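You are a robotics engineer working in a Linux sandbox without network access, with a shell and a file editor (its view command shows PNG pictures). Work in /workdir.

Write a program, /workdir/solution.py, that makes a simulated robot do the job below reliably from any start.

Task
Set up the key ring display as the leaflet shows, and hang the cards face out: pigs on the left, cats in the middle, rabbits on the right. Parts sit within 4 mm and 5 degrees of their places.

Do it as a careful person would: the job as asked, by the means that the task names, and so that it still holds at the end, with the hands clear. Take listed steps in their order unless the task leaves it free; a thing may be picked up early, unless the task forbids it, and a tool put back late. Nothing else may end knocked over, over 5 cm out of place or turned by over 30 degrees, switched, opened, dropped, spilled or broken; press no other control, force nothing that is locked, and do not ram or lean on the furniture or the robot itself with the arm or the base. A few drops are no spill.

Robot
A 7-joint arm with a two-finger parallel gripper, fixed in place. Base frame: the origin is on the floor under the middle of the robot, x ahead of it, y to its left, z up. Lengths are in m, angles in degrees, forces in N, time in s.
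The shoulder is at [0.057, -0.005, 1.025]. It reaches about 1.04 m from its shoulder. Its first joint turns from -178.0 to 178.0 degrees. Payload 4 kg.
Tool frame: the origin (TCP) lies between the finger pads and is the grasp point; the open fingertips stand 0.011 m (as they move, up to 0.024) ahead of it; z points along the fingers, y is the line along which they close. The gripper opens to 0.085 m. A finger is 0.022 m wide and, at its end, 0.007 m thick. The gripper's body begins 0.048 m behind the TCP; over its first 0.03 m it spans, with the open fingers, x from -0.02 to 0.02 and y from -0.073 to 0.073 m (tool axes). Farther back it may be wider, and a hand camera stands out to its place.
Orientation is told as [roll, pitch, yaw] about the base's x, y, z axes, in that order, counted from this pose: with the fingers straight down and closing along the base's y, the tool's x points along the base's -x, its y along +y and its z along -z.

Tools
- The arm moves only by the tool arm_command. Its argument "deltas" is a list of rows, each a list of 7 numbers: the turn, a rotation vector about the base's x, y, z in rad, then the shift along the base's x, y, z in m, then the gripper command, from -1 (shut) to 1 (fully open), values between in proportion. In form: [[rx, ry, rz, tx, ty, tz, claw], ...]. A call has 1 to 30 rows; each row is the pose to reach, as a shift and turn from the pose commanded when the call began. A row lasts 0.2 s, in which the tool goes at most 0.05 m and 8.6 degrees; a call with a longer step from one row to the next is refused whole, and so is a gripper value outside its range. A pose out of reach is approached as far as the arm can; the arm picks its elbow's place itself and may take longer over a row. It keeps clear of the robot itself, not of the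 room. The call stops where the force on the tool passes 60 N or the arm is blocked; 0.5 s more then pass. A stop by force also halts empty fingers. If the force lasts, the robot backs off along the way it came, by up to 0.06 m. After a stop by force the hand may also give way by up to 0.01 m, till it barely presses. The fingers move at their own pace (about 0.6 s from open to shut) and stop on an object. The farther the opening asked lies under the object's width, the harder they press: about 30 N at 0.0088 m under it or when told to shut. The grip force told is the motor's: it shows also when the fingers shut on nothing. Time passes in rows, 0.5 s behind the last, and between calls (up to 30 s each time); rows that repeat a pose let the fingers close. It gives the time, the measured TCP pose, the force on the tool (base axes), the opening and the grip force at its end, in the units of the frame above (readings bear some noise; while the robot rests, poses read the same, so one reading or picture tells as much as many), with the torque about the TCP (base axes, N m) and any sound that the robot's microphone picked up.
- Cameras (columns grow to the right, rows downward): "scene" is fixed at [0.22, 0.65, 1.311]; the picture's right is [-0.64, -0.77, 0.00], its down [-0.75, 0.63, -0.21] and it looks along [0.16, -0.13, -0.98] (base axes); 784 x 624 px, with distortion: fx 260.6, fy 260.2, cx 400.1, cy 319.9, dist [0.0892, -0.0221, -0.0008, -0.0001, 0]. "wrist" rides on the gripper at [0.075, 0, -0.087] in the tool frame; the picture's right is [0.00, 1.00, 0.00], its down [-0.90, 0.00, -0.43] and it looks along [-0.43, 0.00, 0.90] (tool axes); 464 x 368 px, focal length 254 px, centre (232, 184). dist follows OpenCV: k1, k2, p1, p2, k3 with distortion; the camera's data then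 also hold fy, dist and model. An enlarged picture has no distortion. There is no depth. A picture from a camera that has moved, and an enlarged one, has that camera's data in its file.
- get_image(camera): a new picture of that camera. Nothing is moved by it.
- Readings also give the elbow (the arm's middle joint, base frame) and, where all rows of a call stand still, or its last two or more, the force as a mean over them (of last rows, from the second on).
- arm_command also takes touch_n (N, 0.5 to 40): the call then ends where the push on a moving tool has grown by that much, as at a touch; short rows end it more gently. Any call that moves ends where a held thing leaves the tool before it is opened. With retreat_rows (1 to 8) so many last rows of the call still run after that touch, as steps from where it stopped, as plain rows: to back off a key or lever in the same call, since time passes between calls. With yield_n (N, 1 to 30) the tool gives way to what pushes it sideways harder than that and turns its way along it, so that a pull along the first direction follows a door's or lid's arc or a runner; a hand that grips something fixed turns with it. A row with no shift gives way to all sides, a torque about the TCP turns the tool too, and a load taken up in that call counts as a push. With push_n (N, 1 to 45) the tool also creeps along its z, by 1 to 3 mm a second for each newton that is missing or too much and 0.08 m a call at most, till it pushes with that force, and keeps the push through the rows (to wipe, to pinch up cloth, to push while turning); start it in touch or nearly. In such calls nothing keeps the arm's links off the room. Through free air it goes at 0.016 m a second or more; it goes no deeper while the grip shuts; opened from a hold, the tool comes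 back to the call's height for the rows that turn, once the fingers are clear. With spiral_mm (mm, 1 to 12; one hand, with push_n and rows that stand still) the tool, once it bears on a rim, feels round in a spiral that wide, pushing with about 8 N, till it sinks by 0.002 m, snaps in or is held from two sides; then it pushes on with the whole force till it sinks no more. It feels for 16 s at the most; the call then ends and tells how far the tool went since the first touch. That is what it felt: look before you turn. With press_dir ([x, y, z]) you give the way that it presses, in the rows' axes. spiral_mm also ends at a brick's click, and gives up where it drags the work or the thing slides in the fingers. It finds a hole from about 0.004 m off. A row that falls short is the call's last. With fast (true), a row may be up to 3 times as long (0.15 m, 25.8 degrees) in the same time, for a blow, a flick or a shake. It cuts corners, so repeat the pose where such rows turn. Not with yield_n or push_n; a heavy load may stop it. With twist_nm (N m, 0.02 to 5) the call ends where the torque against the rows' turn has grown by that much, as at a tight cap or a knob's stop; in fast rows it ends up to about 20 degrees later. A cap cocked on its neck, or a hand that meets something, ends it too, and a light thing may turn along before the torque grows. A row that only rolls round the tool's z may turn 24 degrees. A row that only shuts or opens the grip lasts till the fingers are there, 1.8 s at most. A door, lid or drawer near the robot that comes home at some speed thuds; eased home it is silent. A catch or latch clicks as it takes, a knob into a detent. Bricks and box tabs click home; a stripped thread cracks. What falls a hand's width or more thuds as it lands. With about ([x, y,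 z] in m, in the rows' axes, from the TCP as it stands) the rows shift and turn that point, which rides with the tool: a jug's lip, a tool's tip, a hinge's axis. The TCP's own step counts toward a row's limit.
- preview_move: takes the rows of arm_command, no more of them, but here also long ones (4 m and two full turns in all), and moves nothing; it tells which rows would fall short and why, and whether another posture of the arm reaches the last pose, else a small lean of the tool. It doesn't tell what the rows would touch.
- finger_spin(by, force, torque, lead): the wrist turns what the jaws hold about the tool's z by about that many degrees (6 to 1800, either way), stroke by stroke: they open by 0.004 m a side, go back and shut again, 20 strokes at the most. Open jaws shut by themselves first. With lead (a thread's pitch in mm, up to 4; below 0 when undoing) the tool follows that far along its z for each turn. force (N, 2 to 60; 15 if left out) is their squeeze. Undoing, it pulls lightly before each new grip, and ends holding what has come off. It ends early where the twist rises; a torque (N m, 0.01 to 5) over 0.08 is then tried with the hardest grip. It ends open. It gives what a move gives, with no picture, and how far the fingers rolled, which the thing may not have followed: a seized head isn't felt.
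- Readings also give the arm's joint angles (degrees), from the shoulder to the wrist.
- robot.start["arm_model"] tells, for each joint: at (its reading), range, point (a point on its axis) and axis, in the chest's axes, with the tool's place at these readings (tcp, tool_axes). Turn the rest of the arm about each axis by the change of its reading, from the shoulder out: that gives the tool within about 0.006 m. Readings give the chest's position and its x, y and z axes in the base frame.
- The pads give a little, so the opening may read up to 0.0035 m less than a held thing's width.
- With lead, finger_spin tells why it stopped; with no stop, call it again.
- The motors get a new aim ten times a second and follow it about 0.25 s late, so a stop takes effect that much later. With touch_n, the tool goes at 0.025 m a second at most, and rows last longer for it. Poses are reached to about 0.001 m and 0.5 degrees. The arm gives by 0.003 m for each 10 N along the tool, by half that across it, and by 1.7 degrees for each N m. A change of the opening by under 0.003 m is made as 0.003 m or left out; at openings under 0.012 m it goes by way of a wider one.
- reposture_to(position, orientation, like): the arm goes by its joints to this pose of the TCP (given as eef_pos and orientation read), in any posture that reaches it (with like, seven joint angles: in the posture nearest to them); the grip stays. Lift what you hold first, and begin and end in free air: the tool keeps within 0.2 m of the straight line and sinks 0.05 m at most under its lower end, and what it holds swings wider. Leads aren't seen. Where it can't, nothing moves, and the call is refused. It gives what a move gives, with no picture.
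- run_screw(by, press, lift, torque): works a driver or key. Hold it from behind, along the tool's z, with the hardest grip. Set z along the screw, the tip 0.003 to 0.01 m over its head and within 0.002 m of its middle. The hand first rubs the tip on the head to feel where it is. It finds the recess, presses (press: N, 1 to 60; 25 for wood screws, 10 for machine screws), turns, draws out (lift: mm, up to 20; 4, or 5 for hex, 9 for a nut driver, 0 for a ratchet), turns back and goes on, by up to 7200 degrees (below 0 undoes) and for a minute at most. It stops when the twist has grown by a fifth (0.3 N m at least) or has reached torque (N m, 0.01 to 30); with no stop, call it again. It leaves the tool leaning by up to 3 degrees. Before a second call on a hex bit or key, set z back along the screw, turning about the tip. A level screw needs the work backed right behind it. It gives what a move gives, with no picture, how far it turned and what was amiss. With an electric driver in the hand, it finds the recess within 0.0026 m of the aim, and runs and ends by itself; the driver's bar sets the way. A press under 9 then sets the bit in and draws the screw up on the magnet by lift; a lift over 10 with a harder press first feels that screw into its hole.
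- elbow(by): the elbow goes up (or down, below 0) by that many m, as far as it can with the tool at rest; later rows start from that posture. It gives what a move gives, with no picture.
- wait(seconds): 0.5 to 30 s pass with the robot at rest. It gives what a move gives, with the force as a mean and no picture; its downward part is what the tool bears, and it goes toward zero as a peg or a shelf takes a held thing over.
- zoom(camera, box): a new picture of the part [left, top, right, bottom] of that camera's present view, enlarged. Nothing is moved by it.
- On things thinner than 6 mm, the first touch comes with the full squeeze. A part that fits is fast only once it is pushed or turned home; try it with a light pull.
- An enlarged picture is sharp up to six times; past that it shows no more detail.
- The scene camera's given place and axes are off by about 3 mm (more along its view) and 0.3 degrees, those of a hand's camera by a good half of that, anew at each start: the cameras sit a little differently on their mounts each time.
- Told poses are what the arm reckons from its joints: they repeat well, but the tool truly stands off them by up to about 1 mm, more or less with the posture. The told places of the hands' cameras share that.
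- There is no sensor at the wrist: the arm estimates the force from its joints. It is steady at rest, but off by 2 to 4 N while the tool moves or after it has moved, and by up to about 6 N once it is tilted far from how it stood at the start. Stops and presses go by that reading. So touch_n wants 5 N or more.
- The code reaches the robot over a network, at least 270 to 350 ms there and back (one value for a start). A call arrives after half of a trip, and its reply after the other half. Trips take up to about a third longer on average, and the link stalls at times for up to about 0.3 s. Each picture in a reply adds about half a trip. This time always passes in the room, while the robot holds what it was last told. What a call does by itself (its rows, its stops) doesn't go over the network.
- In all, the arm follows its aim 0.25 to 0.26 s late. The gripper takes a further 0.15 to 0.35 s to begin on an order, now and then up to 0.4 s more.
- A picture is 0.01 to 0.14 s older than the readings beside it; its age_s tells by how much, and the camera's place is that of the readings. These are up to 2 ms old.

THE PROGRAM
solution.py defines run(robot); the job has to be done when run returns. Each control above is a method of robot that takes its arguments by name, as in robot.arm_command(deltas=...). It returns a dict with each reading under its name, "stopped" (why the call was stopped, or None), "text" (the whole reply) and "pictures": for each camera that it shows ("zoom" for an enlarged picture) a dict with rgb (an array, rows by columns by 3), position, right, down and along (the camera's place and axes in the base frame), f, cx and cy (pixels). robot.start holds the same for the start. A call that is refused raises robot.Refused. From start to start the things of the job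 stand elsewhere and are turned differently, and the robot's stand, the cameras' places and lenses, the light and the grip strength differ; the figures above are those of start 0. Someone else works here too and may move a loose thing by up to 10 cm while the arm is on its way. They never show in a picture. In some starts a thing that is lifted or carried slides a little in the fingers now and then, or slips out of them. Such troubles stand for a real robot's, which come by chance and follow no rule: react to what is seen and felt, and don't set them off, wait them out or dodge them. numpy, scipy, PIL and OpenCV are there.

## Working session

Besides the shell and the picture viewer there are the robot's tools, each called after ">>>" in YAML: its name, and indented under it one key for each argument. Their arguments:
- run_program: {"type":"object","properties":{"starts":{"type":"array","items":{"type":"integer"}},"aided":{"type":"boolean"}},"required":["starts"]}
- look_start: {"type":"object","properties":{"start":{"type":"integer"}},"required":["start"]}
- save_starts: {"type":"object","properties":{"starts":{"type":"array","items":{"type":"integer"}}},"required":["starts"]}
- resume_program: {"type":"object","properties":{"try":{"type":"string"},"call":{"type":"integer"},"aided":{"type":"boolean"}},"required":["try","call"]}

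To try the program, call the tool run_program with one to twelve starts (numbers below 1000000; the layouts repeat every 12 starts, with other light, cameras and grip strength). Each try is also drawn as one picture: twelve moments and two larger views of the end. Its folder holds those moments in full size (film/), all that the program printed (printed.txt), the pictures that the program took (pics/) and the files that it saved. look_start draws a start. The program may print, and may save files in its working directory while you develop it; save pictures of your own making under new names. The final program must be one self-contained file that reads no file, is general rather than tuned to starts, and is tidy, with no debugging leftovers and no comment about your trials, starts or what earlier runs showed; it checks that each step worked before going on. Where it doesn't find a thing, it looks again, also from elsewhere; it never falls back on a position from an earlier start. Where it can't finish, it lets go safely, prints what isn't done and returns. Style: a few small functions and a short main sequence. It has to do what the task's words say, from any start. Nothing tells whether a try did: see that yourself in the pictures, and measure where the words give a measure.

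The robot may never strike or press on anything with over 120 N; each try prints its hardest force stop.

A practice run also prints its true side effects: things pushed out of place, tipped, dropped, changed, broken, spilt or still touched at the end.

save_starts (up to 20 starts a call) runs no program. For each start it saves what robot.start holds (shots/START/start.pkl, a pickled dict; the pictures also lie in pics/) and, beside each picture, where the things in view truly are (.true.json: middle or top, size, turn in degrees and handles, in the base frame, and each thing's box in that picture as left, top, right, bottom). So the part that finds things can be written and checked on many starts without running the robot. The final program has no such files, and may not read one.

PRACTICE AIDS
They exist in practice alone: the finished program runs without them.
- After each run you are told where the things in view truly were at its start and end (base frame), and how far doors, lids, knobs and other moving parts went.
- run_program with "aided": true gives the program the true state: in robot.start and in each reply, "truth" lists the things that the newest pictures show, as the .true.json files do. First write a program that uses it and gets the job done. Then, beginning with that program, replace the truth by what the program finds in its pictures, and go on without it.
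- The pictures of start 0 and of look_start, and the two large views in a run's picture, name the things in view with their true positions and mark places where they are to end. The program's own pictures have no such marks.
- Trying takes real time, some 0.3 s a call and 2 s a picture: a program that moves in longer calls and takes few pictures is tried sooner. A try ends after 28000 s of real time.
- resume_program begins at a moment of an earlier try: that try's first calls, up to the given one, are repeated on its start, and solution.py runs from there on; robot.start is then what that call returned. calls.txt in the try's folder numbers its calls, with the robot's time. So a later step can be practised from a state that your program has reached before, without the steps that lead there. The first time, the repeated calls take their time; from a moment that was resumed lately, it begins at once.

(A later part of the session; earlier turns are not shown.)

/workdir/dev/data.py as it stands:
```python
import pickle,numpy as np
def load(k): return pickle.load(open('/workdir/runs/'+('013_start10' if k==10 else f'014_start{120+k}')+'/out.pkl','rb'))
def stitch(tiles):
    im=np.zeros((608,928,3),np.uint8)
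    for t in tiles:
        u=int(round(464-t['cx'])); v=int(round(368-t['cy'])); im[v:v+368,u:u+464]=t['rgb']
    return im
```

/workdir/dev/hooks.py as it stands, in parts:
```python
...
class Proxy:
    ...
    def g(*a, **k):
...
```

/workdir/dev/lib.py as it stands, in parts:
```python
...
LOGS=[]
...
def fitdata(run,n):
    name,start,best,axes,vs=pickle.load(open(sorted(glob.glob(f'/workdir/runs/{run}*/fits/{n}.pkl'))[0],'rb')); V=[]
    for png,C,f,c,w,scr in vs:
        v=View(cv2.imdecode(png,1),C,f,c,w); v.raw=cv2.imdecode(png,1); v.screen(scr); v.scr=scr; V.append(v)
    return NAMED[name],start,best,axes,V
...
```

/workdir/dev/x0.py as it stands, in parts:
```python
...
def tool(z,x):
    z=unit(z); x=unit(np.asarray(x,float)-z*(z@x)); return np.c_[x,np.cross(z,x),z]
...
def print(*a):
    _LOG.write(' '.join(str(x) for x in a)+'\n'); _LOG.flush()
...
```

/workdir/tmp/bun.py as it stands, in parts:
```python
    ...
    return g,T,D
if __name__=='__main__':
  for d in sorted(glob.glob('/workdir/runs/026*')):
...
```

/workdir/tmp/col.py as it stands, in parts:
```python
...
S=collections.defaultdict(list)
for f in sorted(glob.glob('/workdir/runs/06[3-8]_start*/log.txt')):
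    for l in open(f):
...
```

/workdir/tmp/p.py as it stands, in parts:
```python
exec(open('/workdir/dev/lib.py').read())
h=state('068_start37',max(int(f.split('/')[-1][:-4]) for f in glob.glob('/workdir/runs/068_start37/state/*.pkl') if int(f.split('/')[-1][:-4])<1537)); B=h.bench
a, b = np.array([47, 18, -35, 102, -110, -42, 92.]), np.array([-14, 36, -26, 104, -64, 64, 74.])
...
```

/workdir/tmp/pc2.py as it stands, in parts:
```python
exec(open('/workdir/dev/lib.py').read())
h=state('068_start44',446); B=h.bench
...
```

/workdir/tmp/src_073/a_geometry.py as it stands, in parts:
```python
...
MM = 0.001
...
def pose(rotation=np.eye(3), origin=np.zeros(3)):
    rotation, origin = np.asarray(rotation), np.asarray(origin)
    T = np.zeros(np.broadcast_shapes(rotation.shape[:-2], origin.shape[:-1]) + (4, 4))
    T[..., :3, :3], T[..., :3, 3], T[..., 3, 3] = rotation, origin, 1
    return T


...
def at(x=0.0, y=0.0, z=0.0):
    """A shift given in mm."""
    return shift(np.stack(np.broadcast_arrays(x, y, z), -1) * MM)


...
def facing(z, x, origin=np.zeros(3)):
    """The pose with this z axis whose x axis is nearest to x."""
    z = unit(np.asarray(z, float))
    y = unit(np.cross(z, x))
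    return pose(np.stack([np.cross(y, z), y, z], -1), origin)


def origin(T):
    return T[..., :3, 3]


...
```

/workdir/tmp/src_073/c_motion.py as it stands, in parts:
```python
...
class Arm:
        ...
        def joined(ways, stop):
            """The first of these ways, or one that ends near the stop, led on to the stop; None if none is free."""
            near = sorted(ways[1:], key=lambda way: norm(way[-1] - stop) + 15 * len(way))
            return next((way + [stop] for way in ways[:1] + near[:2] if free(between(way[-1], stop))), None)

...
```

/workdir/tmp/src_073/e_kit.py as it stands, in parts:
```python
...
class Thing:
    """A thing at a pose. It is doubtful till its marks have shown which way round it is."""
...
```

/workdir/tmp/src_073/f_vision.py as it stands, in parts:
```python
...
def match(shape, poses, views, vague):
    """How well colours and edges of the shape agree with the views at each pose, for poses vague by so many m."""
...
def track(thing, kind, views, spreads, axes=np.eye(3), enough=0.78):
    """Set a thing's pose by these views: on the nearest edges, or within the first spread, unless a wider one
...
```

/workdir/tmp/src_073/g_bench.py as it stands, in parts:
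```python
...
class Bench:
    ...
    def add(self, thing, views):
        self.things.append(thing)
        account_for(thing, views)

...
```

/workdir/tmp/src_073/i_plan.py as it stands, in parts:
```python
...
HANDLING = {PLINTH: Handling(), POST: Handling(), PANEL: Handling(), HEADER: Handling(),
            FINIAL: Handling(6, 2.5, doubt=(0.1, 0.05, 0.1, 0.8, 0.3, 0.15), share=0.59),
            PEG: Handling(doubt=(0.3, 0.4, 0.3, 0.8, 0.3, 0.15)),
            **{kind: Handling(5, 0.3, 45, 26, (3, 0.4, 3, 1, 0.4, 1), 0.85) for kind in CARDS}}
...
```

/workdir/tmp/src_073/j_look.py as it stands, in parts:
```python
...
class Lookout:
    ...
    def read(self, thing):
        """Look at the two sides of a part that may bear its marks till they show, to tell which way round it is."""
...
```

View /workdir/tmp/a.png

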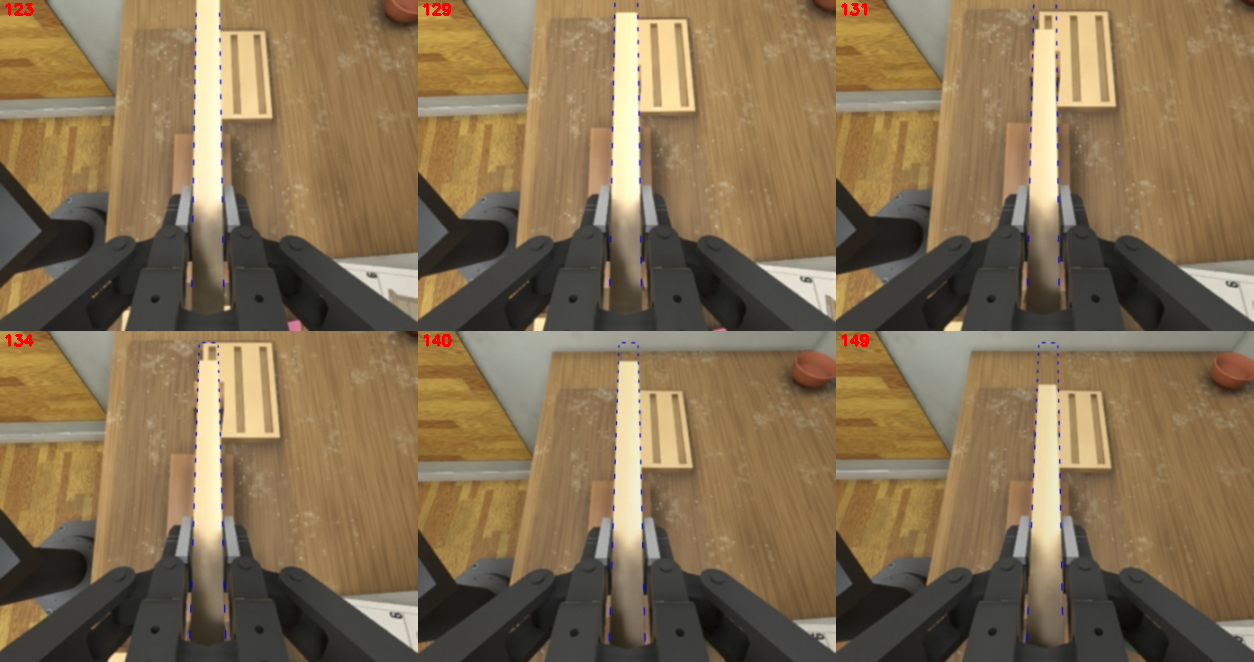

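```bash
cd /workdir && export OMP_NUM_THREADS=1 OPENBLAS_NUM_THREADS=1 && cat > tmp/ih.py <<'E'
exec(open('/workdir/dev/lib.py').read())
import re,os
def cases(names,runs):
    for d in runs:
        run=os.path.basename(d); seen=set(); sts=sorted(int(os.path.basename(f)[:-4]) for f in glob.glob(d+'/state/*.pkl'))
        if not sts: continue
        st=pickle.load(open(d+'/state/%d.pkl'%sts[min(3,len(sts)-1)],'rb')); lens=st['cam']['lens']; F=st['frame']
        for l in open(d+'/log.txt'):
            m=re.match(r'(\d+) \S+ fit#(\d+) (.*?) \[([^\]]*)\].*ERR \[([^\]]*)\]',l)
            if not m or m[3] not in names or m[1] in seen: continue
            seen.add(m[1]); f=d+'/fits/%s.pkl'%m[2]
            if not os.path.exists(f): continue
            name,start,best,axes,vs=pickle.load(open(f,'rb'))
            if np.allclose(axes,np.eye(3)): continue
            truth=origin(best)-F[:3,:3]@np.array(m[5].split(),float)*MM
            yield run,int(m[2]),lens,F,truth
def old(thing,tool,lens,V):
    close = HANDLING[thing.kind].doubt * np.repeat([np.radians(1), MM], 3)
    spreads = [close, np.append(close[:3] * [1, 5, 1], [4 * MM, close[4], 4 * MM]), np.append(np.minimum(30 * close[:3], [0.05, 0.17, 0.05]), [0.01, MM, 0.01])]
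    sight = origin(thing.pose) - origin(tool @ lens); axes = facing(sight, np.cross(tool[:3, 1], sight))[:3, :3]
    track(thing, thing.kind, V, spreads, axes, 0.78); return thing.pose
def new(thing,tool,lens,V,share=0.9,doubt=(0.3,0.6,0.3,0.7,0.4,0.7),k=6):
    close = doubt * np.repeat([np.radians(1), MM], 3)
    spreads = [close, np.append(close[:3] * [1, k, 1], [3 * MM, close[4], 3 * MM]), np.append(np.minimum(30 * close[:3], [0.05, 0.17, 0.05]), [0.01, MM, 0.01])]
    pads = tool@at(z=8); sight = origin(pads) - origin(tool @ lens); axes = facing(sight, np.cross(tool[:3, 1], sight))[:3, :3]
    hold=inv(pads)@thing.pose; g=Thing(replace(thing.kind,shape=joined((thing.kind.shape,hold))),pads)
    track(g, g.kind, V, spreads, axes, share); return g.pose@hold
if __name__=='__main__':
    runs=sorted(glob.glob('/workdir/runs/073_*')+glob.glob('/workdir/runs/068_*'))
    C=list(cases(('panel','header'),runs)); pickle.dump(C,open('/workdir/tmp/ih.pkl','wb')); print(len(C))
    for run,n,lens,F,truth in C:
        if 'start49' not in run: continue
        kind,start,best,axes,V=fitdata(run,n); tool=V[0].camera@inv(lens); out=[]
        for f in (old,new):
            LOGS.clear()
            try: T=f(Thing(kind,start),tool,lens,V); out.append('%s %s'%(((origin(T)-truth)@F[:3,:3]/MM).round(1),[round(l[1][0],2) for l in LOGS]))
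            except Trouble: out.append('none')
        print(run[4:],n,((origin(start)-truth)@F[:3,:3]/MM).round(1),*out,sep=' | ')
E
python tmp/ih.py
```

```text
198
start49 | 109 | [0.7 1.1 0. ] | [ 0.5  1.2 -0.2] [np.float64(0.73), np.float64(0.72), np.float64(0.73), np.float64(0.67)] | [ 0.5  1.2 -0.2] [np.float64(0.74), np.float64(0.74), np.float64(0.74), np.float64(0.75)]
start49 | 113 | [0.2 0.3 0.3] | [0.1 0.2 0.2] [np.float64(0.88)] | [0.1 0.2 0.2] [np.float64(0.89), np.float64(0.87), np.float64(0.88), np.float64(0.88)]
start49 | 116 | [ 0.3  0.1 -0.7] | [ 0.4  0.  -0.6] [np.float64(0.88)] | [ 0.3  0.  -0.7] [np.float64(0.89), np.float64(0.89), np.float64(0.89), np.float64(0.88)]
start49 | 117 | [0.7 0.8 0.2] | [0.7 0.8 0.2] [np.float64(0.89)] | [0.7 0.8 0.2] [np.float64(0.9), np.float64(0.9), np.float64(0.86), np.float64(0.75)]
start49 | 122 | [1.1 0.9 0.1] | [ 1.1  0.9 -0.3] [np.float64(0.91)] | [ 1.1  0.9 -0.1] [np.float64(0.91)]
start49 | 123 | [ 0.7 -0.  -0.9] | [ 0.7  0.  -0.5] [np.float64(0.94)] | [ 0.6  0.  -0.6] [np.float64(0.94)]
start49 | 129 | [-0.9  0.6  4.2] | [-0.9  0.7  2.8] [np.float64(0.79), np.float64(0.79)] | [3.7 0.7 0.3] [np.float64(0.82), np.float64(0.83), np.float64(0.96)]
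start49 | 131 | [-5.  -0.2  5. ] | [-15.   -0.5  -1.5] [np.float64(0.57), np.float64(0.57), np.float64(0.74), np.float64(0.92)] | [-10.6  -1.4  -0.7] [np.float64(0.58), np.float64(0.57), np.float64(0.75), np.float64(0.84)]
start49 | 140 | [-19.7  -0.7   1.3] | [-19.7  -0.7   0.7] [np.float64(0.78), np.float64(0.78)] | [ 1.5 -3.2 -0. ] [np.float64(0.84), np.float64(0.82), np.float64(0.85), np.float64(0.94)]
start49 | 142 | [-25.6  -0.7   4.1] | [-25.   -0.5   3.1] [np.float64(0.58), np.float64(0.63), np.float64(0.65), np.float64(0.47)] | [-25.2  -0.4   3.4] [np.float64(0.67), np.float64(0.66), np.float64(0.66), np.float64(0.56)]
start49 | 149 | [-24.9  -0.1   3.5] | [-24.1   0.2   1.7] [np.float64(0.51), np.float64(0.59), np.float64(0.74), np.float64(0.66)] | [ 1.4 -2.7 -0.1] [np.float64(0.63), np.float64(0.63), np.float64(0.64), np.float64(0.95)]
start49 | 153 | [-3.7 -3.7  2.7] | [-3.8 -3.7  1. ] [np.float64(0.79), np.float64(0.79)] | [ 0.7 -3.8 -0.2] [np.float64(0.77), np.float64(0.88), np.float64(0.93)]
start49 | 158 | [-4.  -2.9  0.7] | [-4.  -3.1  0.3] [np.float64(0.71), np.float64(0.78)] | [ 3.8 -3.1  0.2] [np.float64(0.74), np.float64(0.85), np.float64(0.89), np.float64(0.9)]
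start49 | 160 | [-5.1 -3.6  2.4] | [-5.1 -3.5  2.6] [np.float64(0.79), np.float64(0.79)] | [ 4.5 -3.6  1.4] [np.float64(0.82), np.float64(0.82), np.float64(0.88), np.float64(0.91)]
start49 | 167 | [-5.3 -2.8  2.2] | [-5.3 -2.8  1.7] [np.float64(0.83)] | [ 1.1 -2.8 -0.2] [np.float64(0.86), np.float64(0.86), np.float64(0.94)]
start49 | 168 | [-5.1 -3.3  1.6] | [-5.1 -3.3  1.7] [np.float64(0.83)] | [ 6.1 -3.3  0.8] [np.float64(0.84), np.float64(0.84), np.float64(0.9), np.float64(0.92)]
start49 | 170 | [-5.3 -3.6  1.1] | [-5.3 -3.6  0.5] [np.float64(0.84)] | [-1.  -3.7 -1.5] [np.float64(0.87), np.float64(0.87), np.float64(0.94)]
start49 | 171 | [-5.  -3.5  1.1] | [-5.  -3.6  0.8] [np.float64(0.84)] | [ 3.3 -3.7  0.2] [np.float64(0.86), np.float64(0.86), np.float64(0.91), np.float64(0.95)]
start49 | 172 | [ 1.   4.  -4.9] | [ 2.1  4.5 -4.9] [np.float64(0.78), np.float64(0.78)] | [ 2.4  4.6 -5.4] [np.float64(0.81), np.float64(0.81), np.float64(0.84), np.float64(0.72)]
start49 | 178 | [ 2.4  4.9 -5.7] | [ 2.5  4.6 -5.7] [np.float64(0.78), np.float64(0.78)] | [  4.5   4.8 -15.6] [np.float64(0.82), np.float64(0.82), np.float64(0.87), np.float64(0.88)]
start49 | 184 | [ 2.5  4.7 -5.2] | [ 3.   4.7 -5.3] [np.float64(0.78), np.float64(0.79)] | [ 3.2  4.6 -5.6] [np.float64(0.76), np.float64(0.82), np.float64(0.82), np.float64(0.8)]
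start49 | 192 | [ 3.5  4.7 -5.2] | [ 6.   5.  -8.5] [np.float64(0.68), np.float64(0.72), np.float64(0.85)] | [ 5.8  5.  -8.9] [np.float64(0.75), np.float64(0.75), np.float64(0.89), np.float64(0.86)]
start49 | 199 | [ 4.7  4.3 -9.5] | [  9.7   4.9 -17.4] [np.float64(0.76), np.float64(0.76), np.float64(0.84), np.float64(0.65)] | [  9.5   4.9 -17.8] [np.float64(0.79), np.float64(0.79), np.float64(0.87), np.float64(0.66)]
start49 | 226 | [ 0.5 -1.3 -1. ] | [ 1.   0.1 -1.1] [np.float64(0.92)] | [ 1.  -0.4 -0.9] [np.float64(0.9), np.float64(0.91)]
start49 | 227 | [-0.9  2.3  0. ] | [-0.9  2.6 -0.6] [np.float64(0.81)] | [-0.9  2.5 -0.5] [np.float64(0.81), np.float64(0.81), np.float64(0.81), np.float64(0.8)]
start49 | 232 | [-0.4  2.8  0. ] | [-0.3  2.7 -0.2] [np.float64(0.87)] | [-0.3  2.7 -0.2] [np.float64(0.88), np.float64(0.88), np.float64(0.87), np.float64(0.87)]
start49 | 237 | [-0.7  2.7 -0. ] | [-0.7  2.7 -0.1] [np.float64(0.86)] | [-0.7  2.7 -0.1] [np.float64(0.86), np.float64(0.86), np.float64(0.86), np.float64(0.86)]
start49 | 265 | [ 0.5 -0.6 -1.4] | [-0.1 -0.6 -2.1] [np.float64(0.67), np.float64(0.88)] | [ 0.1 -0.7 -2. ] [np.float64(0.91)]
start49 | 267 | [-2.2  1.4 -0.5] | [-2.4  1.4 -0.4] [np.float64(0.79), np.float64(0.79)] | [-2.4  1.3 -0.2] [np.float64(0.85), np.float64(0.83), np.float64(0.78), np.float64(0.69)]
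start49 | 305 | [-0.7  0.8 -0.5] | [-1.6  0.8 -0.5] [np.float64(0.68), np.float64(0.68), np.float64(0.68), np.float64(0.68)] | [-1.6  0.8  0.1] [np.float64(0.76), np.float64(0.76), np.float64(0.79), np.float64(0.78)]
```

```bash
cd /workdir && export OMP_NUM_THREADS=1 OPENBLAS_NUM_THREADS=1 && cat > tmp/ih2.py <<'E'
__name__='x'; exec(open('/workdir/tmp/ih.py').read())
C=pickle.load(open('/workdir/tmp/ih.pkl','rb'))[int(sys.argv[1])::2]
def new(thing,tool,lens,V,share=0.9,doubt=(0.3,0.6,0.3,0.7,0.4,0.7),k=6,t=3):
    close = doubt * np.repeat([np.radians(1), MM], 3)
    spreads = [close, np.append(close[:3] * [1, k, 1], [t * MM, close[4], t * MM]), np.append(np.minimum(30 * close[:3], [0.05, 0.17, 0.05]), [0.01, MM, 0.01])]
    pads = tool@at(z=8); sight = origin(pads) - origin(tool @ lens); axes = facing(sight, np.cross(tool[:3, 1], sight))[:3, :3]
    hold=inv(pads)@thing.pose; g=Thing(replace(thing.kind,shape=joined((thing.kind.shape,hold))),pads)
    track(g, g.kind, V, spreads, axes, share); return g.pose@hold
R=[]
for run,n,lens,F,truth in C:
    kind,start,best,axes,V=fitdata(run,n); tool=V[0].camera@inv(lens); out=[(origin(start)-truth)@F[:3,:3]/MM]; sh=[]
    for f,k in ((old,{}),(new,{}),(new,dict(t=1.2,k=7))):
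        LOGS.clear()
        try: T=f(Thing(kind,start),tool,lens,V,**k); out.append((origin(T)-truth)@F[:3,:3]/MM)
        except Trouble: out.append(np.full(3,99.))
        sh.append([float(round(l[1][0],2)) for l in LOGS])
    R.append((run,n,kind.shape.name,np.array(out),sh))
pickle.dump(R,open('/workdir/tmp/ih2_%s.pkl'%sys.argv[1],'wb'))
E
(python tmp/ih2.py 0 & python tmp/ih2.py 1; wait); cat > tmp/ih3.py <<'E'
import pickle,numpy as np
np.set_printoptions(linewidth=200,suppress=True,precision=1)
R=sorted(pickle.load(open('tmp/ih2_0.pkl','rb'))+pickle.load(open('tmp/ih2_1.pkl','rb')),key=lambda r:r[:2])
E=np.array([np.linalg.norm(r[3],axis=1) for r in R]); ok=E[:,0]<2.5
print(ok.sum(),E[ok].mean(0).round(2).tolist(),(E[ok]>2.5).sum(0),E[~ok].mean(0))
for r,e in zip(R,E):
    if np.ptp(e[1:])>1 : print(r[0],r[1],r[2],*r[3],r[4][0],r[4][2])
E
python tmp/ih3.py
```

```text
Traceback (most recent call last):
  File "/workdir/tmp/ih2.py", line 1, in <module>
    __name__='x'; exec(open('/workdir/tmp/ih.py').read())
                  ~~~~^^^^^^^^^^^^^^^^^^^^^^^^^^^^^^^^^^^
  File "<string>", line 1, in <module>
  File "<string>", line 3, in <module>
  File "/workdir/src/i_plan.py", line 3, in <module>
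    @dataclass(eq=False)
     ~~~~~~~~~^^^^^^^^^^
AttributeError: 'NoneType' object has no attribute '__dict__'. Did you mean: '__dir__'?
Traceback (most recent call last):
  File "/workdir/tmp/ih2.py", line 1, in <module>
    __name__='x'; exec(open('/workdir/tmp/ih.py').read())
                  ~~~~^^^^^^^^^^^^^^^^^^^^^^^^^^^^^^^^^^^
  File "<string>", line 1, in <module>
  File "<string>", line 3, in <module>
  File "/workdir/src/i_plan.py", line 3, in <module>
    @dataclass(eq=False)
     ~~~~~~~~~^^^^^^^^^^
AttributeError: 'NoneType' object has no attribute '__dict__'. Did you mean: '__dir__'?
Traceback (most recent call last):
  File "/workdir/tmp/ih3.py", line 3, in <module>
    R=sorted(pickle.load(open('tmp/ih2_0.pkl','rb'))+pickle.load(open('tmp/ih2_1.pkl','rb')),key=lambda r:r[:2])
                         ~~~~^^^^^^^^^^^^^^^^^^^^^^
FileNotFoundError: [Errno 2] No such file or directory: 'tmp/ih2_0.pkl'
```

```bash
cd /workdir && export OMP_NUM_THREADS=1 OPENBLAS_NUM_THREADS=1 && sed -i "1s/.*/exec(open('\/workdir\/tmp\/ih.py').read().split('if __name__')[0])/" tmp/ih2.py && (python tmp/ih2.py 0 & python tmp/ih2.py 1; wait); python tmp/ih3.py
```

```text
148 [1.12, 1.17, 1.36, 1.39] [0 2 6 7] [7.6 6.3 6.  6.4]
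068_start35 65 panel [ 0.2  0.2 -0.9] [ 0.2  0.2 -1.1] [ 6.1 -0.1 -1.3] [ 0.1  0.2 -1.1] [0.86] [0.87, 0.87, 0.86, 0.89]
068_start35 82 panel [-0.3 -0.1 -1. ] [-0.3 -0.1 -0.8] [-2.1 -0.2 -0.8] [-0.4 -0.1 -0.9] [0.89] [0.9, 0.9, 0.91, 0.92]
068_start35 83 panel [ 0.5  0.1 -0.3] [ 0.5  0.1 -0.3] [ 0.4  0.1 -0.3] [-11.5  -0.4  -0.4] [0.85] [0.86, 0.86, 0.87, 0.9]
068_start36 132 panel [ 0.8  0.9 -2.6] [ 0.1  0.9 -2.6] [-0.3  4.  -6.6] [-0.4  4.1  1.8] [0.88] [0.87, 0.87, 0.88, 0.94]
068_start39 103 panel [-0.2 -0.7 -0.3] [-0.7 -0.8  0.1] [-1.1  5.9  6.4] [-1.6 -0.9  5.9] [0.81] [0.84, 0.85, 0.92, 0.9]
068_start39 104 panel [-0.5  0.2 -0.6] [-0.7  0.2 -0.7] [-4.2  0.2 -0.8] [-3.3  0.2 -0.7] [0.74, 0.74, 0.79, 0.69] [0.76, 0.8, 0.8, 0.85]
068_start40 97 panel [-1.1  0.7 -0.3] [-1.1  0.6 -0.8] [-18.1  -0.4  -1.3] [ 3.8  2.9 -0.9] [0.85] [0.85, 0.84, 0.87, 0.89]
068_start40 104 panel [-1.   0.  -0.5] [-1.  -0.  -0.4] [ 2.4 -0.8 -0.6] [-6.4  0.6 -0.4] [0.84] [0.85, 0.85, 0.86, 0.92]
068_start41 106 panel [ 0.6  0.1 -1.2] [ 0.6  0.1 -0.7] [ 0.6  0.1 -0.9] [ 2.1 -0.5 -0.2] [0.9] [0.9, 0.9, 0.9, 0.93]
068_start41 113 panel [-1.7  0.2  7.2] [-4.5  0.2  0.6] [ 1.2 -0.   1.5] [-9.8 -2.4  0.4] [0.66, 0.67, 0.91] [0.63, 0.64, 0.82, 0.91]
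068_start41 116 panel [-12.8   0.4   2.1] [-17.2   0.2  -2.7] [-15.7   3.   -3.1] [-5.9  0.2 -1.5] [0.59, 0.61, 0.65, 0.76] [0.57, 0.63, 0.78, 0.79]
068_start41 122 panel [-16.7  -1.8  11.1] [-16.8  -2.2  12.4] [-13.   -2.8   6.8] [-16.5  -2.7  10.4] [0.53, 0.53, 0.65, 0.63] [0.54, 0.66, 0.67, 0.63]
068_start41 126 panel [-20.7  -2.6  10.7] [-20.9  -2.2  -5.5] [-17.3  -2.5  -3.3] [-20.4  -2.   11. ] [0.5, 0.57, 0.59, 0.76] [0.52, 0.66, 0.68, 0.64]
068_start41 132 panel [-20.7  -2.7   0.2] [ 2.2 -3.2 -1.1] [ 2.1 -3.2 -1.1] [-20.8  -2.5   0.1] [0.76, 0.76, 0.76, 0.87] [0.77, 0.76, 0.74, 0.79]
068_start41 143 panel [-1.5 -2.2  0.7] [-1.6 -2.1 -0.3] [ 3.5 -2.2 -1. ] [ 3.4 -2.2 -1. ] [0.83] [0.83, 0.84, 0.89, 0.92]
068_start41 149 panel [-4.  -3.3  5.2] [-2.1 -2.8 -1.2] [-24.9  -2.4  -1.6] [-24.7  -2.4  -1.6] [0.77, 0.76, 0.88] [0.77, 0.77, 0.82, 0.88]
068_start43 96 panel [-1.2 -0.3  4.8] [-1.2 -0.3  2.5] [-0.8 -0.3  0.2] [-2.4 -1.8  0.1] [0.81] [0.76, 0.76, 0.84, 0.89]
068_start44 83 panel [-0.4 -0.8  4.5] [-2.4 -0.9 -2.3] [ 2.3 -1.  -1.2] [16.3 -4.  -2. ] [0.67, 0.57, 0.9] [0.64, 0.57, 0.78, 0.81]
068_start44 96 panel [-4.4 -1.  21.8] [ 2.2 -1.6 -0.9] [ 0.   1.4 -0.6] [-2.2  0.1 -1.1] [0.32, 0.62, 0.63, 0.85] [0.58, 0.63, 0.62, 0.88]
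073_start45 65 panel [ 0.6  0.6 -0.1] [ 0.3  0.6 -0.3] [ 0.4 -1.5 -1.2] [ 0.3  0.6 -0.4] [0.88] [0.9, 0.9, 0.9, 0.92]
073_start47 73 panel [ 0.4 -0.6 -0.5] [ 0.4 -0.5 -0.6] [ 0.4 -0.5 -0.6] [-13.7  -3.8   0.1] [0.81] [0.82, 0.82, 0.82, 0.88]
073_start47 88 panel [ 1.   0.1 -2.4] [ 1.   0.2 -1.6] [ 3.1  0.2 -1.1] [-3.9 -3.  -0.8] [0.9] [0.89, 0.89, 0.89, 0.92]
073_start49 131 panel [-5.  -0.2  5. ] [ 3.3 -3.   1.6] [-15.4  -0.3  -1.5] [ 4.  -3.1  1.5] [0.57, 0.54, 0.75, 0.94] [0.58, 0.57, 0.75, 0.95]
073_start49 140 panel [-19.7  -0.7   1.3] [-19.7  -0.7   0.7] [ 0.2 -3.2  0.2] [ 0.3 -3.1  0.2] [0.78, 0.78] [0.84, 0.82, 0.76, 0.92]
073_start49 142 panel [-25.6  -0.7   4.1] [-8.5 -2.7  7.3] [-13.4  -0.5  -6. ] [-1.1 -3.4 -0.6] [0.58, 0.63, 0.63, 0.86] [0.67, 0.66, 0.84, 0.95]
073_start49 149 panel [-24.9  -0.1   3.5] [-15.   -2.1   8.1] [ 0.7 -2.7  0.1] [ 1.4 -2.7  0.2] [0.51, 0.59, 0.63, 0.77] [0.63, 0.63, 0.82, 0.95]
073_start49 153 panel [-3.7 -3.7  2.7] [-3.8 -3.7  1. ] [ 0.1 -3.8 -0.5] [ 2.  -3.8 -0.3] [0.79, 0.79] [0.77, 0.88, 0.92, 0.95]
073_start49 158 panel [-4.  -2.9  0.7] [-4.  -3.1  0.3] [ 4.5 -3.1  0.2] [-2.5 -3.1 -1.2] [0.71, 0.79] [0.74, 0.85, 0.84, 0.87]
073_start49 160 panel [-5.1 -3.6  2.4] [-5.1 -3.5  2.6] [ 4.3 -3.6  1.3] [-1.9 -3.6 -0.2] [0.79, 0.79] [0.82, 0.82, 0.88, 0.87]
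073_start49 167 panel [-5.3 -2.8  2.2] [-5.3 -2.8  1.7] [ 2.7 -2.8 -0.2] [-1.9 -2.8 -0.8] [0.83] [0.86, 0.86, 0.92, 0.9]
073_start49 168 panel [-5.1 -3.3  1.6] [-5.1 -3.3  1.7] [ 1.8 -3.3 -0.3] [ 5.2 -3.3  0.6] [0.83] [0.84, 0.84, 0.89, 0.92]
073_start49 170 panel [-5.3 -3.6  1.1] [-5.3 -3.6  0.5] [ 0.9 -3.7 -1. ] [-2.3 -3.7 -1.7] [0.84] [0.87, 0.87, 0.94]
073_start49 171 panel [-5.  -3.5  1.1] [-5.  -3.6  0.8] [ 0.7 -3.7  0. ] [-2.8 -3.7 -1.1] [0.84] [0.86, 0.86, 0.94]
073_start49 178 panel [ 2.4  4.9 -5.7] [ 2.6  4.6 -5.8] [ 2.8  4.6 -6. ] [  4.1   4.6 -16.5] [0.78, 0.78] [0.82, 0.82, 0.89, 0.91]
073_start49 199 panel [ 4.7  4.3 -9.5] [  9.7   4.9 -17.8] [  9.5   4.9 -17.2] [ 5.9  4.8 -9.8] [0.76, 0.76, 0.85] [0.79, 0.79, 0.83, 0.65]
073_start56 84 panel [0.5 0.2 0.7] [-8.  -2.7 -1.2] [0.5 0.3 0.4] [0.5 0.3 0.4] [0.77, 0.77, 0.82, 0.88] [0.77, 0.78, 0.82, 0.73]
073_start56 95 panel [ 0.4  0.3 -0.5] [ 0.4  0.3 -0.7] [-2.1  0.3 -0.5] [ 0.4  0.3 -0.7] [0.88] [0.88, 0.88, 0.86, 0.89]
```

```bash
cd /workdir && for r in runs/068_start* runs/073_start*; do echo "== $r"; grep -E "pick (panel|header)|put step[345] |insert.*False|TROUBLE" $r/log.txt | awk '/step6|step7/{exit} {print}' | sed -E 's/ [0-9]+s / /; s/\[[-0-9 ]+\] x\[[^]]*\] z\[[^]]*\] grip/ grip/; s/put (step[345]).*/\1/; s/TROUBLE (.{40}).*/T:\1/' | head -14 | tr '\n' ';' | cut -c1-620; echo; done
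```

```text
== runs/068_start35
146 pick panel grip15@[-1 0 22] z[-0.2 0 -1] x[-1 0 0.2] ;157 step3;182 pick panel grip15@[13 0 22] z[-0.3 0 -0.9] x[-0.9 0 0.3] ;193 step4;222 pick header grip15@[-2 0 6] z[-0.3 0 -1] x[-1 0 0.3] ;233 step5;702 T:Slipped('a thing slipped out of the fing;

== runs/068_start36
60 pick header grip15@[-2 0 -6] z[-0.3 0 1] x[-1 0 -0.3] ;214 pick panel grip15@[27 0 23] z[-0.5 0 -0.9] x[-0.9 0 0.5] ;241 pick panel grip15@[-17 0 22] z[-0.3 0 -0.9] x[-0.9 0 0.3] ;254 step3;279 pick panel grip15@[41 0 23] z[-0.6 0 -0.8] x[-0.8 0 0.6] ;309 pick panel grip15@[12 0 23] z[-0.5 0 -0.9] x[-0.9 0 0.5] ;319 step4;347 pick header grip52@[0 6 0] z[0 1 0] x[1 0 0] ;352 pick header grip15@[-71 0 8] z[0.7 0 -0.7] x[-0.7 0 -0.7] ;379 pick header grip15@[-50 0 6] z[0 0 -1] x[-1 0 0] ;390 step5;

== runs/068_start37
68 pick header grip52@[0 5 0] z[-0.7 -0.7 0] x[-0.7 0.7 0] ;89 T:Trouble('there is no way for the plinth';109 T:Trouble('there is no way for the plinth';127 T:Trouble('there is no way for the plinth';252 pick panel grip15@[-17 0 22] z[-0.3 0 -0.9] x[-0.9 0 0.3] ;263 step3;287 pick panel grip15@[26 0 23] z[-0.6 0 -0.8] x[-0.8 0 0.6] ;299 step4;327 pick header grip52@[30 -4 0] z[0.9 0.5 0] x[0.5 -0.9 0] ;350 pick header grip15@[2 0 6] z[0.3 0 -1] x[1 0 0.3] ;362 step5;413 insert 0.0 -> False ;424 insert 1.3 -> False ;1021 T:Trouble('the pink card does not get to i;

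== runs/068_start38
147 pick panel grip15@[-17 0 22] z[-0.3 0 -0.9] x[-0.9 0 0.3] ;159 step3;185 pick panel grip15@[27 0 23] z[-0.5 0 -0.9] x[-0.9 0 0.5] ;198 step4;230 pick header grip15@[-2 0 6] z[-0.3 0 -1] x[-1 0 0.3] ;242 step5;294 insert 0.0 -> False ;305 insert 1.3 -> False ;316 insert -1.3 -> False ;327 insert 0.3 -> False ;339 insert 2.6 -> False ;

== runs/068_start39
193 pick panel grip15@[27 0 23] z[-0.5 0 -0.9] x[-0.9 0 0.5] ;217 pick panel grip15@[-17 0 22] z[-0.3 0 -0.9] x[-0.9 0 0.3] ;227 step3;251 pick panel grip15@[80 0 18] z[-0.7 0 -0.7] x[0.7 0 -0.7] ;278 pick panel grip15@[13 0 22] z[-0.3 0 -0.9] x[-0.9 0 0.3] ;289 step4;316 pick header grip15@[-3 0 7] z[-0.5 0 -0.9] x[-0.9 0 0.5] ;329 step5;378 insert 0.0 -> False ;389 insert 1.3 -> False ;

== runs/068_start40
161 pick panel grip15@[-17 0 22] z[-0.3 0 -0.9] x[-0.9 0 0.3] ;172 step3;198 pick panel grip15@[12 0 23] z[-0.5 0 -0.9] x[-0.9 0 0.5] ;213 step4;246 pick header grip15@[71 0 -8] z[-0.7 0 0.7] x[-0.7 0 -0.7] ;270 pick header grip15@[2 0 6] z[0.3 0 -1] x[1 0 0.3] ;282 step5;333 insert 0.0 -> False ;344 insert 1.3 -> False ;355 insert -1.3 -> False ;369 T:Trouble('the finial is not where it was ;1063 T:Trouble('a peg is not in its hole') ['fi;1150 T:Trouble("the finial can't be reached") [;1310 T:Trouble("the finial can't be reached") [;

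== runs/068_start41
61 T:Slipped('a thing slipped out of the fing;126 T:Slipped('a thing slipped out of the fing;221 pick panel grip15@[-17 0 22] z[-0.3 0 -0.9] x[-0.9 0 0.3] ;232 step3;259 pick panel grip15@[12 0 23] z[-0.5 0 -0.9] x[-0.9 0 0.5] ;274 step4;293 insert 0.0 -> False ;308 insert 1.3 -> False ;324 insert -1.3 -> False ;340 insert 0.3 -> False ;355 insert 2.6 -> False ;370 insert -2.6 -> False ;371 T:Trouble('the panel did not go in') ['car;411 pick panel grip15@[-2 0 22] z[-0.3 0 -0.9] x[-0.9 0 0.3] ;

== runs/068_start42
134 insert 0.0 -> False ;146 insert 1.3 -> False ;236 pick panel grip15@[-17 0 22] z[-0.3 0 -0.9] x[-0.9 0 0.3] ;247 step3;274 pick panel grip15@[27 0 23] z[-0.5 0 -0.9] x[-0.9 0 0.5] ;288 step4;322 pick header grip15@[-23 0 6] z[0.3 0 -1] x[-1 0 -0.3] ;332 T:Slipped('a thing slipped out of the fing;381 pick header grip15@[-23 0 6] z[0.3 0 -1] x[-1 0 -0.3] ;400 pick header grip15@[-2 0 6] z[-0.3 0 -1] x[-1 0 0.3] ;411 step5;581 insert 0.0 -> False ;597 insert 1.3 -> False ;890 T:Trouble('there is no place for the yello;

== runs/068_start43
201 pick panel grip15@[12 0 23] z[-0.5 0 -0.9] x[-0.9 0 0.5] ;223 pick panel grip15@[-17 0 22] z[-0.3 0 -0.9] x[-0.9 0 0.3] ;233 step3;258 pick panel grip15@[26 0 23] z[-0.6 0 -0.8] x[-0.8 0 0.6] ;272 step4;302 pick header grip15@[-2 0 6] z[-0.3 0 -1] x[-1 0 0.3] ;315 step5;393 insert 0.0 -> False ;403 insert 1.3 -> False ;619 T:Slipped('a thing slipped out of the fing;

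== runs/068_start44
155 pick panel grip15@[-1 0 22] z[-0.2 0 -1] x[-1 0 0.2] ;167 step3;171 step3;194 pick panel grip15@[13 0 22] z[-0.3 0 -0.9] x[-0.9 0 0.3] ;206 step4;235 pick header grip15@[-2 0 6] z[-0.3 0 -1] x[-1 0 0.3] ;246 step5;297 insert 0.0 -> False ;308 insert 1.3 -> False ;463 T:Trouble('there is no place for the pink ;684 T:Slipped('a thing slipped out of the fing;

== runs/073_start45
133 pick panel grip15@[-19 0 23] z[-0.6 0 -0.8] x[-0.8 0 0.6] ;159 pick panel grip15@[-17 0 22] z[-0.3 0 -0.9] x[-0.9 0 0.3] ;170 step3;194 pick panel grip15@[26 0 23] z[-0.6 0 -0.8] x[-0.8 0 0.6] ;207 step4;237 pick header grip15@[23 0 6] z[-0.3 0 -1] x[1 0 -0.3] ;250 step5;

== runs/073_start46
81 pick header grip15@[0 0 6] z[0 0 -1] x[-1 0 0] ;231 pick panel grip15@[-17 0 22] z[-0.3 0 -0.9] x[-0.9 0 0.3] ;245 step3;270 pick panel grip15@[27 0 23] z[-0.5 0 -0.9] x[-0.9 0 0.5] ;282 step4;305 pick header grip15@[-2 0 6] z[-0.3 0 -1] x[-1 0 0.3] ;317 step5;371 T:Trouble('a finial is not to be seen') [';

== runs/073_start47
142 pick panel grip15@[-1 0 22] z[-0.2 0 -1] x[-1 0 0.2] ;153 step3;178 pick panel grip15@[13 0 22] z[-0.3 0 -0.9] x[-0.9 0 0.3] ;190 step4;216 pick header grip15@[-2 0 6] z[-0.3 0 -1] x[-1 0 0.3] ;226 step5;714 T:Trouble('the pink card could not be take;

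== runs/073_start49
61 pick header grip52@[-30 7 0] z[-0.9 -0.5 0] x[-0.5 0.9 0] ;192 pick panel grip15@[-17 0 22] z[-0.3 0 -0.9] x[-0.9 0 0.3] ;202 step3;226 pick panel grip15@[26 0 23] z[-0.6 0 -0.8] x[-0.8 0 0.6] ;238 step4;256 insert 0.0 -> False ;275 insert 1.3 -> False ;292 insert -1.3 -> False ;307 insert 0.3 -> False ;322 insert 2.6 -> False ;337 insert -2.6 -> False ;338 T:Trouble('the panel did not go in') ['car;351 insert 0.0 -> False ;362 insert 1.3 -> False ;

== runs/073_start52
107 insert 0.0 -> False ;118 insert 1.3 -> False ;186 pick panel grip15@[-17 0 22] z[-0.3 0 -0.9] x[-0.9 0 0.3] ;199 step3;225 pick panel grip15@[12 0 23] z[-0.5 0 -0.9] x[-0.9 0 0.5] ;239 step4;270 pick header grip15@[-71 0 8] z[0.7 0 -0.7] x[-0.7 0 -0.7] ;292 pick header grip15@[-2 0 6] z[-0.3 0 -1] x[-1 0 0.3] ;303 step5;488 T:Slipped('a thing slipped out of the fing;659 T:Trouble('the blue card has gone astray');952 T:Slipped('a thing slipped out of the fing;1096 T:Trouble('a peg is not in its hole') ['ca;1161 T:Trouble("the peg can't be reached") ['ca;

== runs/073_start54
227 pick panel grip15@[-17 0 22] z[-0.3 0 -0.9] x[-0.9 0 0.3] ;237 T:Slipped('a thing slipped out of the fing;265 pick panel grip15@[-17 0 22] z[-0.3 0 -0.9] x[-0.9 0 0.3] ;280 step3;306 pick panel grip15@[27 0 23] z[-0.5 0 -0.9] x[-0.9 0 0.5] ;320 step4;349 pick header grip15@[-23 0 6] z[0.3 0 -1] x[-1 0 -0.3] ;369 pick header grip15@[-2 0 6] z[-0.3 0 -1] x[-1 0 0.3] ;379 T:Slipped('a thing slipped out of the fing;420 pick header grip15@[-2 0 6] z[-0.3 0 -1] x[-1 0 0.3] ;432 step5;

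== runs/073_start55
195 pick panel grip15@[12 0 23] z[-0.5 0 -0.9] x[-0.9 0 0.5] ;217 pick panel grip15@[-17 0 22] z[-0.3 0 -0.9] x[-0.9 0 0.3] ;227 step3;252 pick panel grip15@[26 0 23] z[-0.6 0 -0.8] x[-0.8 0 0.6] ;266 step4;296 pick header grip15@[-2 0 6] z[-0.3 0 -1] x[-1 0 0.3] ;307 step5;358 T:Trouble('a finial is not to be seen') [';523 T:Slipped('a thing slipped out of the fing;617 T:Slipped('a thing slipped out of the fing;985 T:Trouble('a pink card is not to be seen');1217 insert 0.0 -> False ;1229 insert 1.3 -> False ;1241 insert -1.3 -> False ;

== runs/073_start56
147 pick panel grip15@[-1 0 22] z[-0.2 0 -1] x[-1 0 0.2] ;159 step3;186 pick panel grip15@[13 0 22] z[-0.3 0 -0.9] x[-0.9 0 0.3] ;198 step4;226 pick header grip15@[-2 0 6] z[-0.3 0 -1] x[-1 0 0.3] ;237 step5;
```

```bash
cd /workdir && cat src/h_camera.py && ls runs/073_start45/pics | grep scene | head; python - <<'E'
import json,glob,numpy as np
for f in sorted(glob.glob('/workdir/runs/073_start*/pics/*scene.json')):
    if f.split('/')[-1][:3] in('000','001'): j=json.load(open(f)); print(f[14:],np.round(j['position'],2),np.round(j['along'],2),round(j['f']))
E
```

```text
# ---------------------------------------------------------------- the cameras

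def camera_of(picture):
    return facing(picture["along"], picture["right"], picture["position"])


def white_of(images):
    """The tones of white, from pictures that mostly show the wooden bench."""
    samples = np.concatenate([tones(rgb)[::4, ::4].reshape(-1, 3) for rgb in images])
    return np.median(samples, 0) + WHITE_FROM_BENCH


def view_of(picture, white, mount=EYE, hand=NO_BOXES):
    centre = np.array([picture["cx"], picture["cy"]]) - 0.5
    return View(picture["rgb"], camera_of(picture) @ mount, picture["f"], centre, white, hand)


def board_frame(picture):
    """The frame of the kit's board, from its three pale holders in a picture of the bench; None if they don't show."""
    lens = np.array([[picture["f"], 0, picture["cx"]], [0, picture.get("fy", picture["f"]), picture["cy"]], [0, 0, 1]])
    picture = dict(picture, rgb=cv2.undistort(picture["rgb"], lens, np.array(picture.get("dist", np.zeros(5)))))
    _, index, seen = view_of(picture, WHITE_FROM_BENCH).project(AHEAD[None], rng.uniform(-1, 1, (8000, 3)) * [0.5, 0.17, 0])
    if not seen.any():
        return None
    view = view_of(picture, white_of([picture["rgb"].reshape(-1, 3)[index[seen]][None]]))
    holders = Kind(joined(*[(kind.shape, T) for kind, T in PACKING.items()]), "pale wood", 1, [EYE],
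                   least=(0.5, 0.3, 0.05))
    rays = patches(view, holders.colour, 0.1, 15, lambda rays: rays[:, 2] < 0, 20000)
    tops = view.eye + rays * ((AHEAD[2, 3] + 0.02 - view.eye[2]) / rays[:, 2:]) - 0.02 * Z
    poses = shift(tops) @ turn(Z, rng.uniform(0, 360, len(rays))) @ inv(rng.choice(list(PACKING.values()), len(rays)))
    distance, angle = apart(poses, AHEAD)
    poses = poses[(distance < 0.4) & (angle < 40)][:3000]
    if len(poses):
        poses = best_few(poses, match(holders.shape, poses, [view], 0.015), 8)
        return fit(holders, poses, [view], leeway(0.1, 4, 20, 6))


def pads():
    """The grey strips on the sides of the open fingers, in the tool frame."""
    shape, tip = Shape("pads", 1.5), fingertip(OPEN) / MM - 3.3
    for s in (-1, 1):
        for y in (44 * s, 49.1 * s):
            shape.line([(11, y, tip - 32), (11, y, tip - 2)], X)
        shape.line([(11, 42.5 * s, tip), (11, 48.6 * s, tip)], X, weight=3)
        shape.face(np.array([11, 46.5 * s, tip - 16]) * MM, Y * 2 * MM, Z * 15 * MM, "grey")
    return Kind(shape, "grey", 1, [])


class HandCamera:
    """The wrist camera: its told place on the tool, the error of its mount, and its white."""

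    def __init__(self, arm):
        picture = arm.robot.start["pictures"]["wrist"]
        self.arm, self.lens, self.mount, self.white = arm, inv(arm.tool) @ camera_of(picture), EYE, None
        self.f, self.centre = picture["f"], np.array([picture["cx"], picture["cy"]])
        self.size = np.array(picture["rgb"].shape[1::-1])

    def pixels(self, tool, points):
        local = apply(inv(tool @ self.lens @ self.mount), points)
        return local[:, :2] / np.maximum(local[:, 2:], 0.01) * self.f + self.centre

    def zoom(self, corner, size):
        frame = [int(value) for value in (*corner, *(corner + size))]
        picture = self.arm.robot.zoom(camera="wrist", box=frame)["pictures"]["zoom"]
        self.arm.locate(camera_of(picture) @ inv(self.lens))
        return picture

    def view(self, picture, hand):
        """The view of a picture, with these boxes in the tool frame in the way."""
        return view_of(picture, self.white, self.mount, camera_of(picture) @ inv(self.lens) @ hand)

    def close_up(self, points, screens):
        """An enlarged view of these points."""
        pixels = np.clip(self.pixels(self.arm.tool, points), 0, self.size)
        share = np.clip(((np.ptp(pixels, axis=0) + 24) / self.size).max(), 1 / 6, 1)
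        size = np.round(self.size * share)
        corner = np.clip((pixels.min(0) + pixels.max(0) - size) // 2, 0, self.size - size)
        view = self.view(self.zoom(corner, size), hand_screens(self.arm.width))
        view.screen(screens)
        return view

    def wide_picture(self):
        """The picture at twice its sharpness, put together from four enlarged ones."""
        (width, height), half = self.size, self.size // 2
        corners = [np.array([u, v]) for u in (0, half[0]) for v in (0, height // 3)]
        tiles = [self.zoom(corner, half) for corner in corners]
        total = np.zeros((height + height // 3 * 2, 2 * width, 4), np.float32)
        ramp = np.minimum(np.arange(height) + 1, height - np.arange(height))[:, None, None]
        for (u, v), tile in zip(corners, tiles):
            total[2 * v:2 * v + height, 2 * u:2 * u + width] += np.dstack([tile["rgb"], np.ones((height, width))]) * ramp
        return dict(tiles[0], rgb=total[..., :3] / total[..., 3:])

    def calibrate(self, white):
        """Note the white, and find the error of the mount from where the open fingers show."""
        tool, strips, size = self.arm.tool, pads(), self.size // 4
        middles = self.pixels(tool, apply(tool, np.array([[0.011, y, -0.008] for y in (-0.046, 0.046)])))
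        views = [view_of(self.zoom(middle - size / 2, size), white) for middle in middles.round()]
        found = fit(strips, [tool] * 4, views, leeway(0.01, 0.01, 3, 3))
        if found is None:
            raise Trouble("the fingers don't show in the hand's camera")
        self.white, self.mount = white, shift(-origin(inv(tool) @ found) @ self.lens[:3, :3])

    def aimed(self, target, way, distance, across):
        """The tool pose from which the camera looks along way at a target, with across to the picture's right."""
        return facing(way, across, target - distance * unit(way)) @ inv(self.lens)

    def sight(self, tool, points, areas, screens):
        """How well the camera would see a surface, given by points and normals times areas, from this tool pose."""
        eye, pixels = origin(tool @ self.lens), self.pixels(tool, points)
        seen = (np.abs(pixels - self.size / 2) < self.size / 2 - 8).all(1) & ~hidden(eye, points, screens)
        facing_eye = np.maximum((unit(eye - points) * areas).sum(1), 0) / norm(areas, axis=1).sum()
        return seen @ (facing_eye * np.minimum(0.2 / norm(eye - points, axis=1), 1) ** 0.5)


000_scene.json
000_scene.png
001_scene.json
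001_scene.png
411_scene.json
411_scene.png
443_scene.json
443_scene.png
473_scene.json
473_scene.png
073_start45/pics/000_scene.json [0.05 0.65 1.32] [ 0.19 -0.09 -0.98] 261
073_start45/pics/001_scene.json [0.05 0.65 1.32] [ 0.19 -0.09 -0.98] 261
073_start46/pics/000_scene.json [0.4  0.65 1.31] [-0.14 -0.4  -0.91] 261
073_start46/pics/001_scene.json [0.4  0.65 1.31] [-0.14 -0.4  -0.91] 261
073_start47/pics/000_scene.json [0.05 0.5  1.47] [ 0.35 -0.08 -0.94] 280
073_start47/pics/001_scene.json [0.05 0.5  1.47] [ 0.35 -0.08 -0.94] 280
073_start49/pics/000_scene.json [0.05 0.5  1.47] [ 0.38 -0.16 -0.91] 278
073_start49/pics/001_scene.json [0.05 0.5  1.47] [ 0.38 -0.16 -0.91] 278
073_start52/pics/000_scene.json [0.22 0.65 1.47] [-0.12 -0.3  -0.95] 302
073_start52/pics/001_scene.json [0.22 0.65 1.47] [-0.12 -0.3  -0.95] 302
073_start54/pics/000_scene.json [0.22 0.65 1.48] [-0.03 -0.1  -0.99] 366
073_start54/pics/001_scene.json [0.22 0.65 1.48] [-0.03 -0.1  -0.99] 366
073_start55/pics/000_scene.json [0.05 0.65 1.32] [ 0.21  0.05 -0.98] 261
073_start55/pics/001_scene.json [0.05 0.65 1.32] [ 0.21  0.05 -0.98] 261
073_start56/pics/000_scene.json [0.4  0.65 1.31] [-0.29 -0.43 -0.85] 334
073_start56/pics/001_scene.json [0.4  0.65 1.31] [-0.29 -0.43 -0.85] 334
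```

```bash
cd /workdir && python - <<'E'
import glob,cv2,numpy as np,os
I=[]
for r in (45,46,47,54,55,56):
    fs=sorted(glob.glob(f'/workdir/runs/073_start{r}/pics/*scene.png'),key=lambda f:int(os.path.basename(f).split('_')[0]))
    I.append(cv2.resize(cv2.imread(fs[2]),None,fx=0.55,fy=0.55,interpolation=cv2.INTER_AREA))
cv2.imwrite('/workdir/tmp/a.png',np.vstack([np.hstack(I[:3]),np.hstack(I[3:])]))
E
```

```text
(no output)
```

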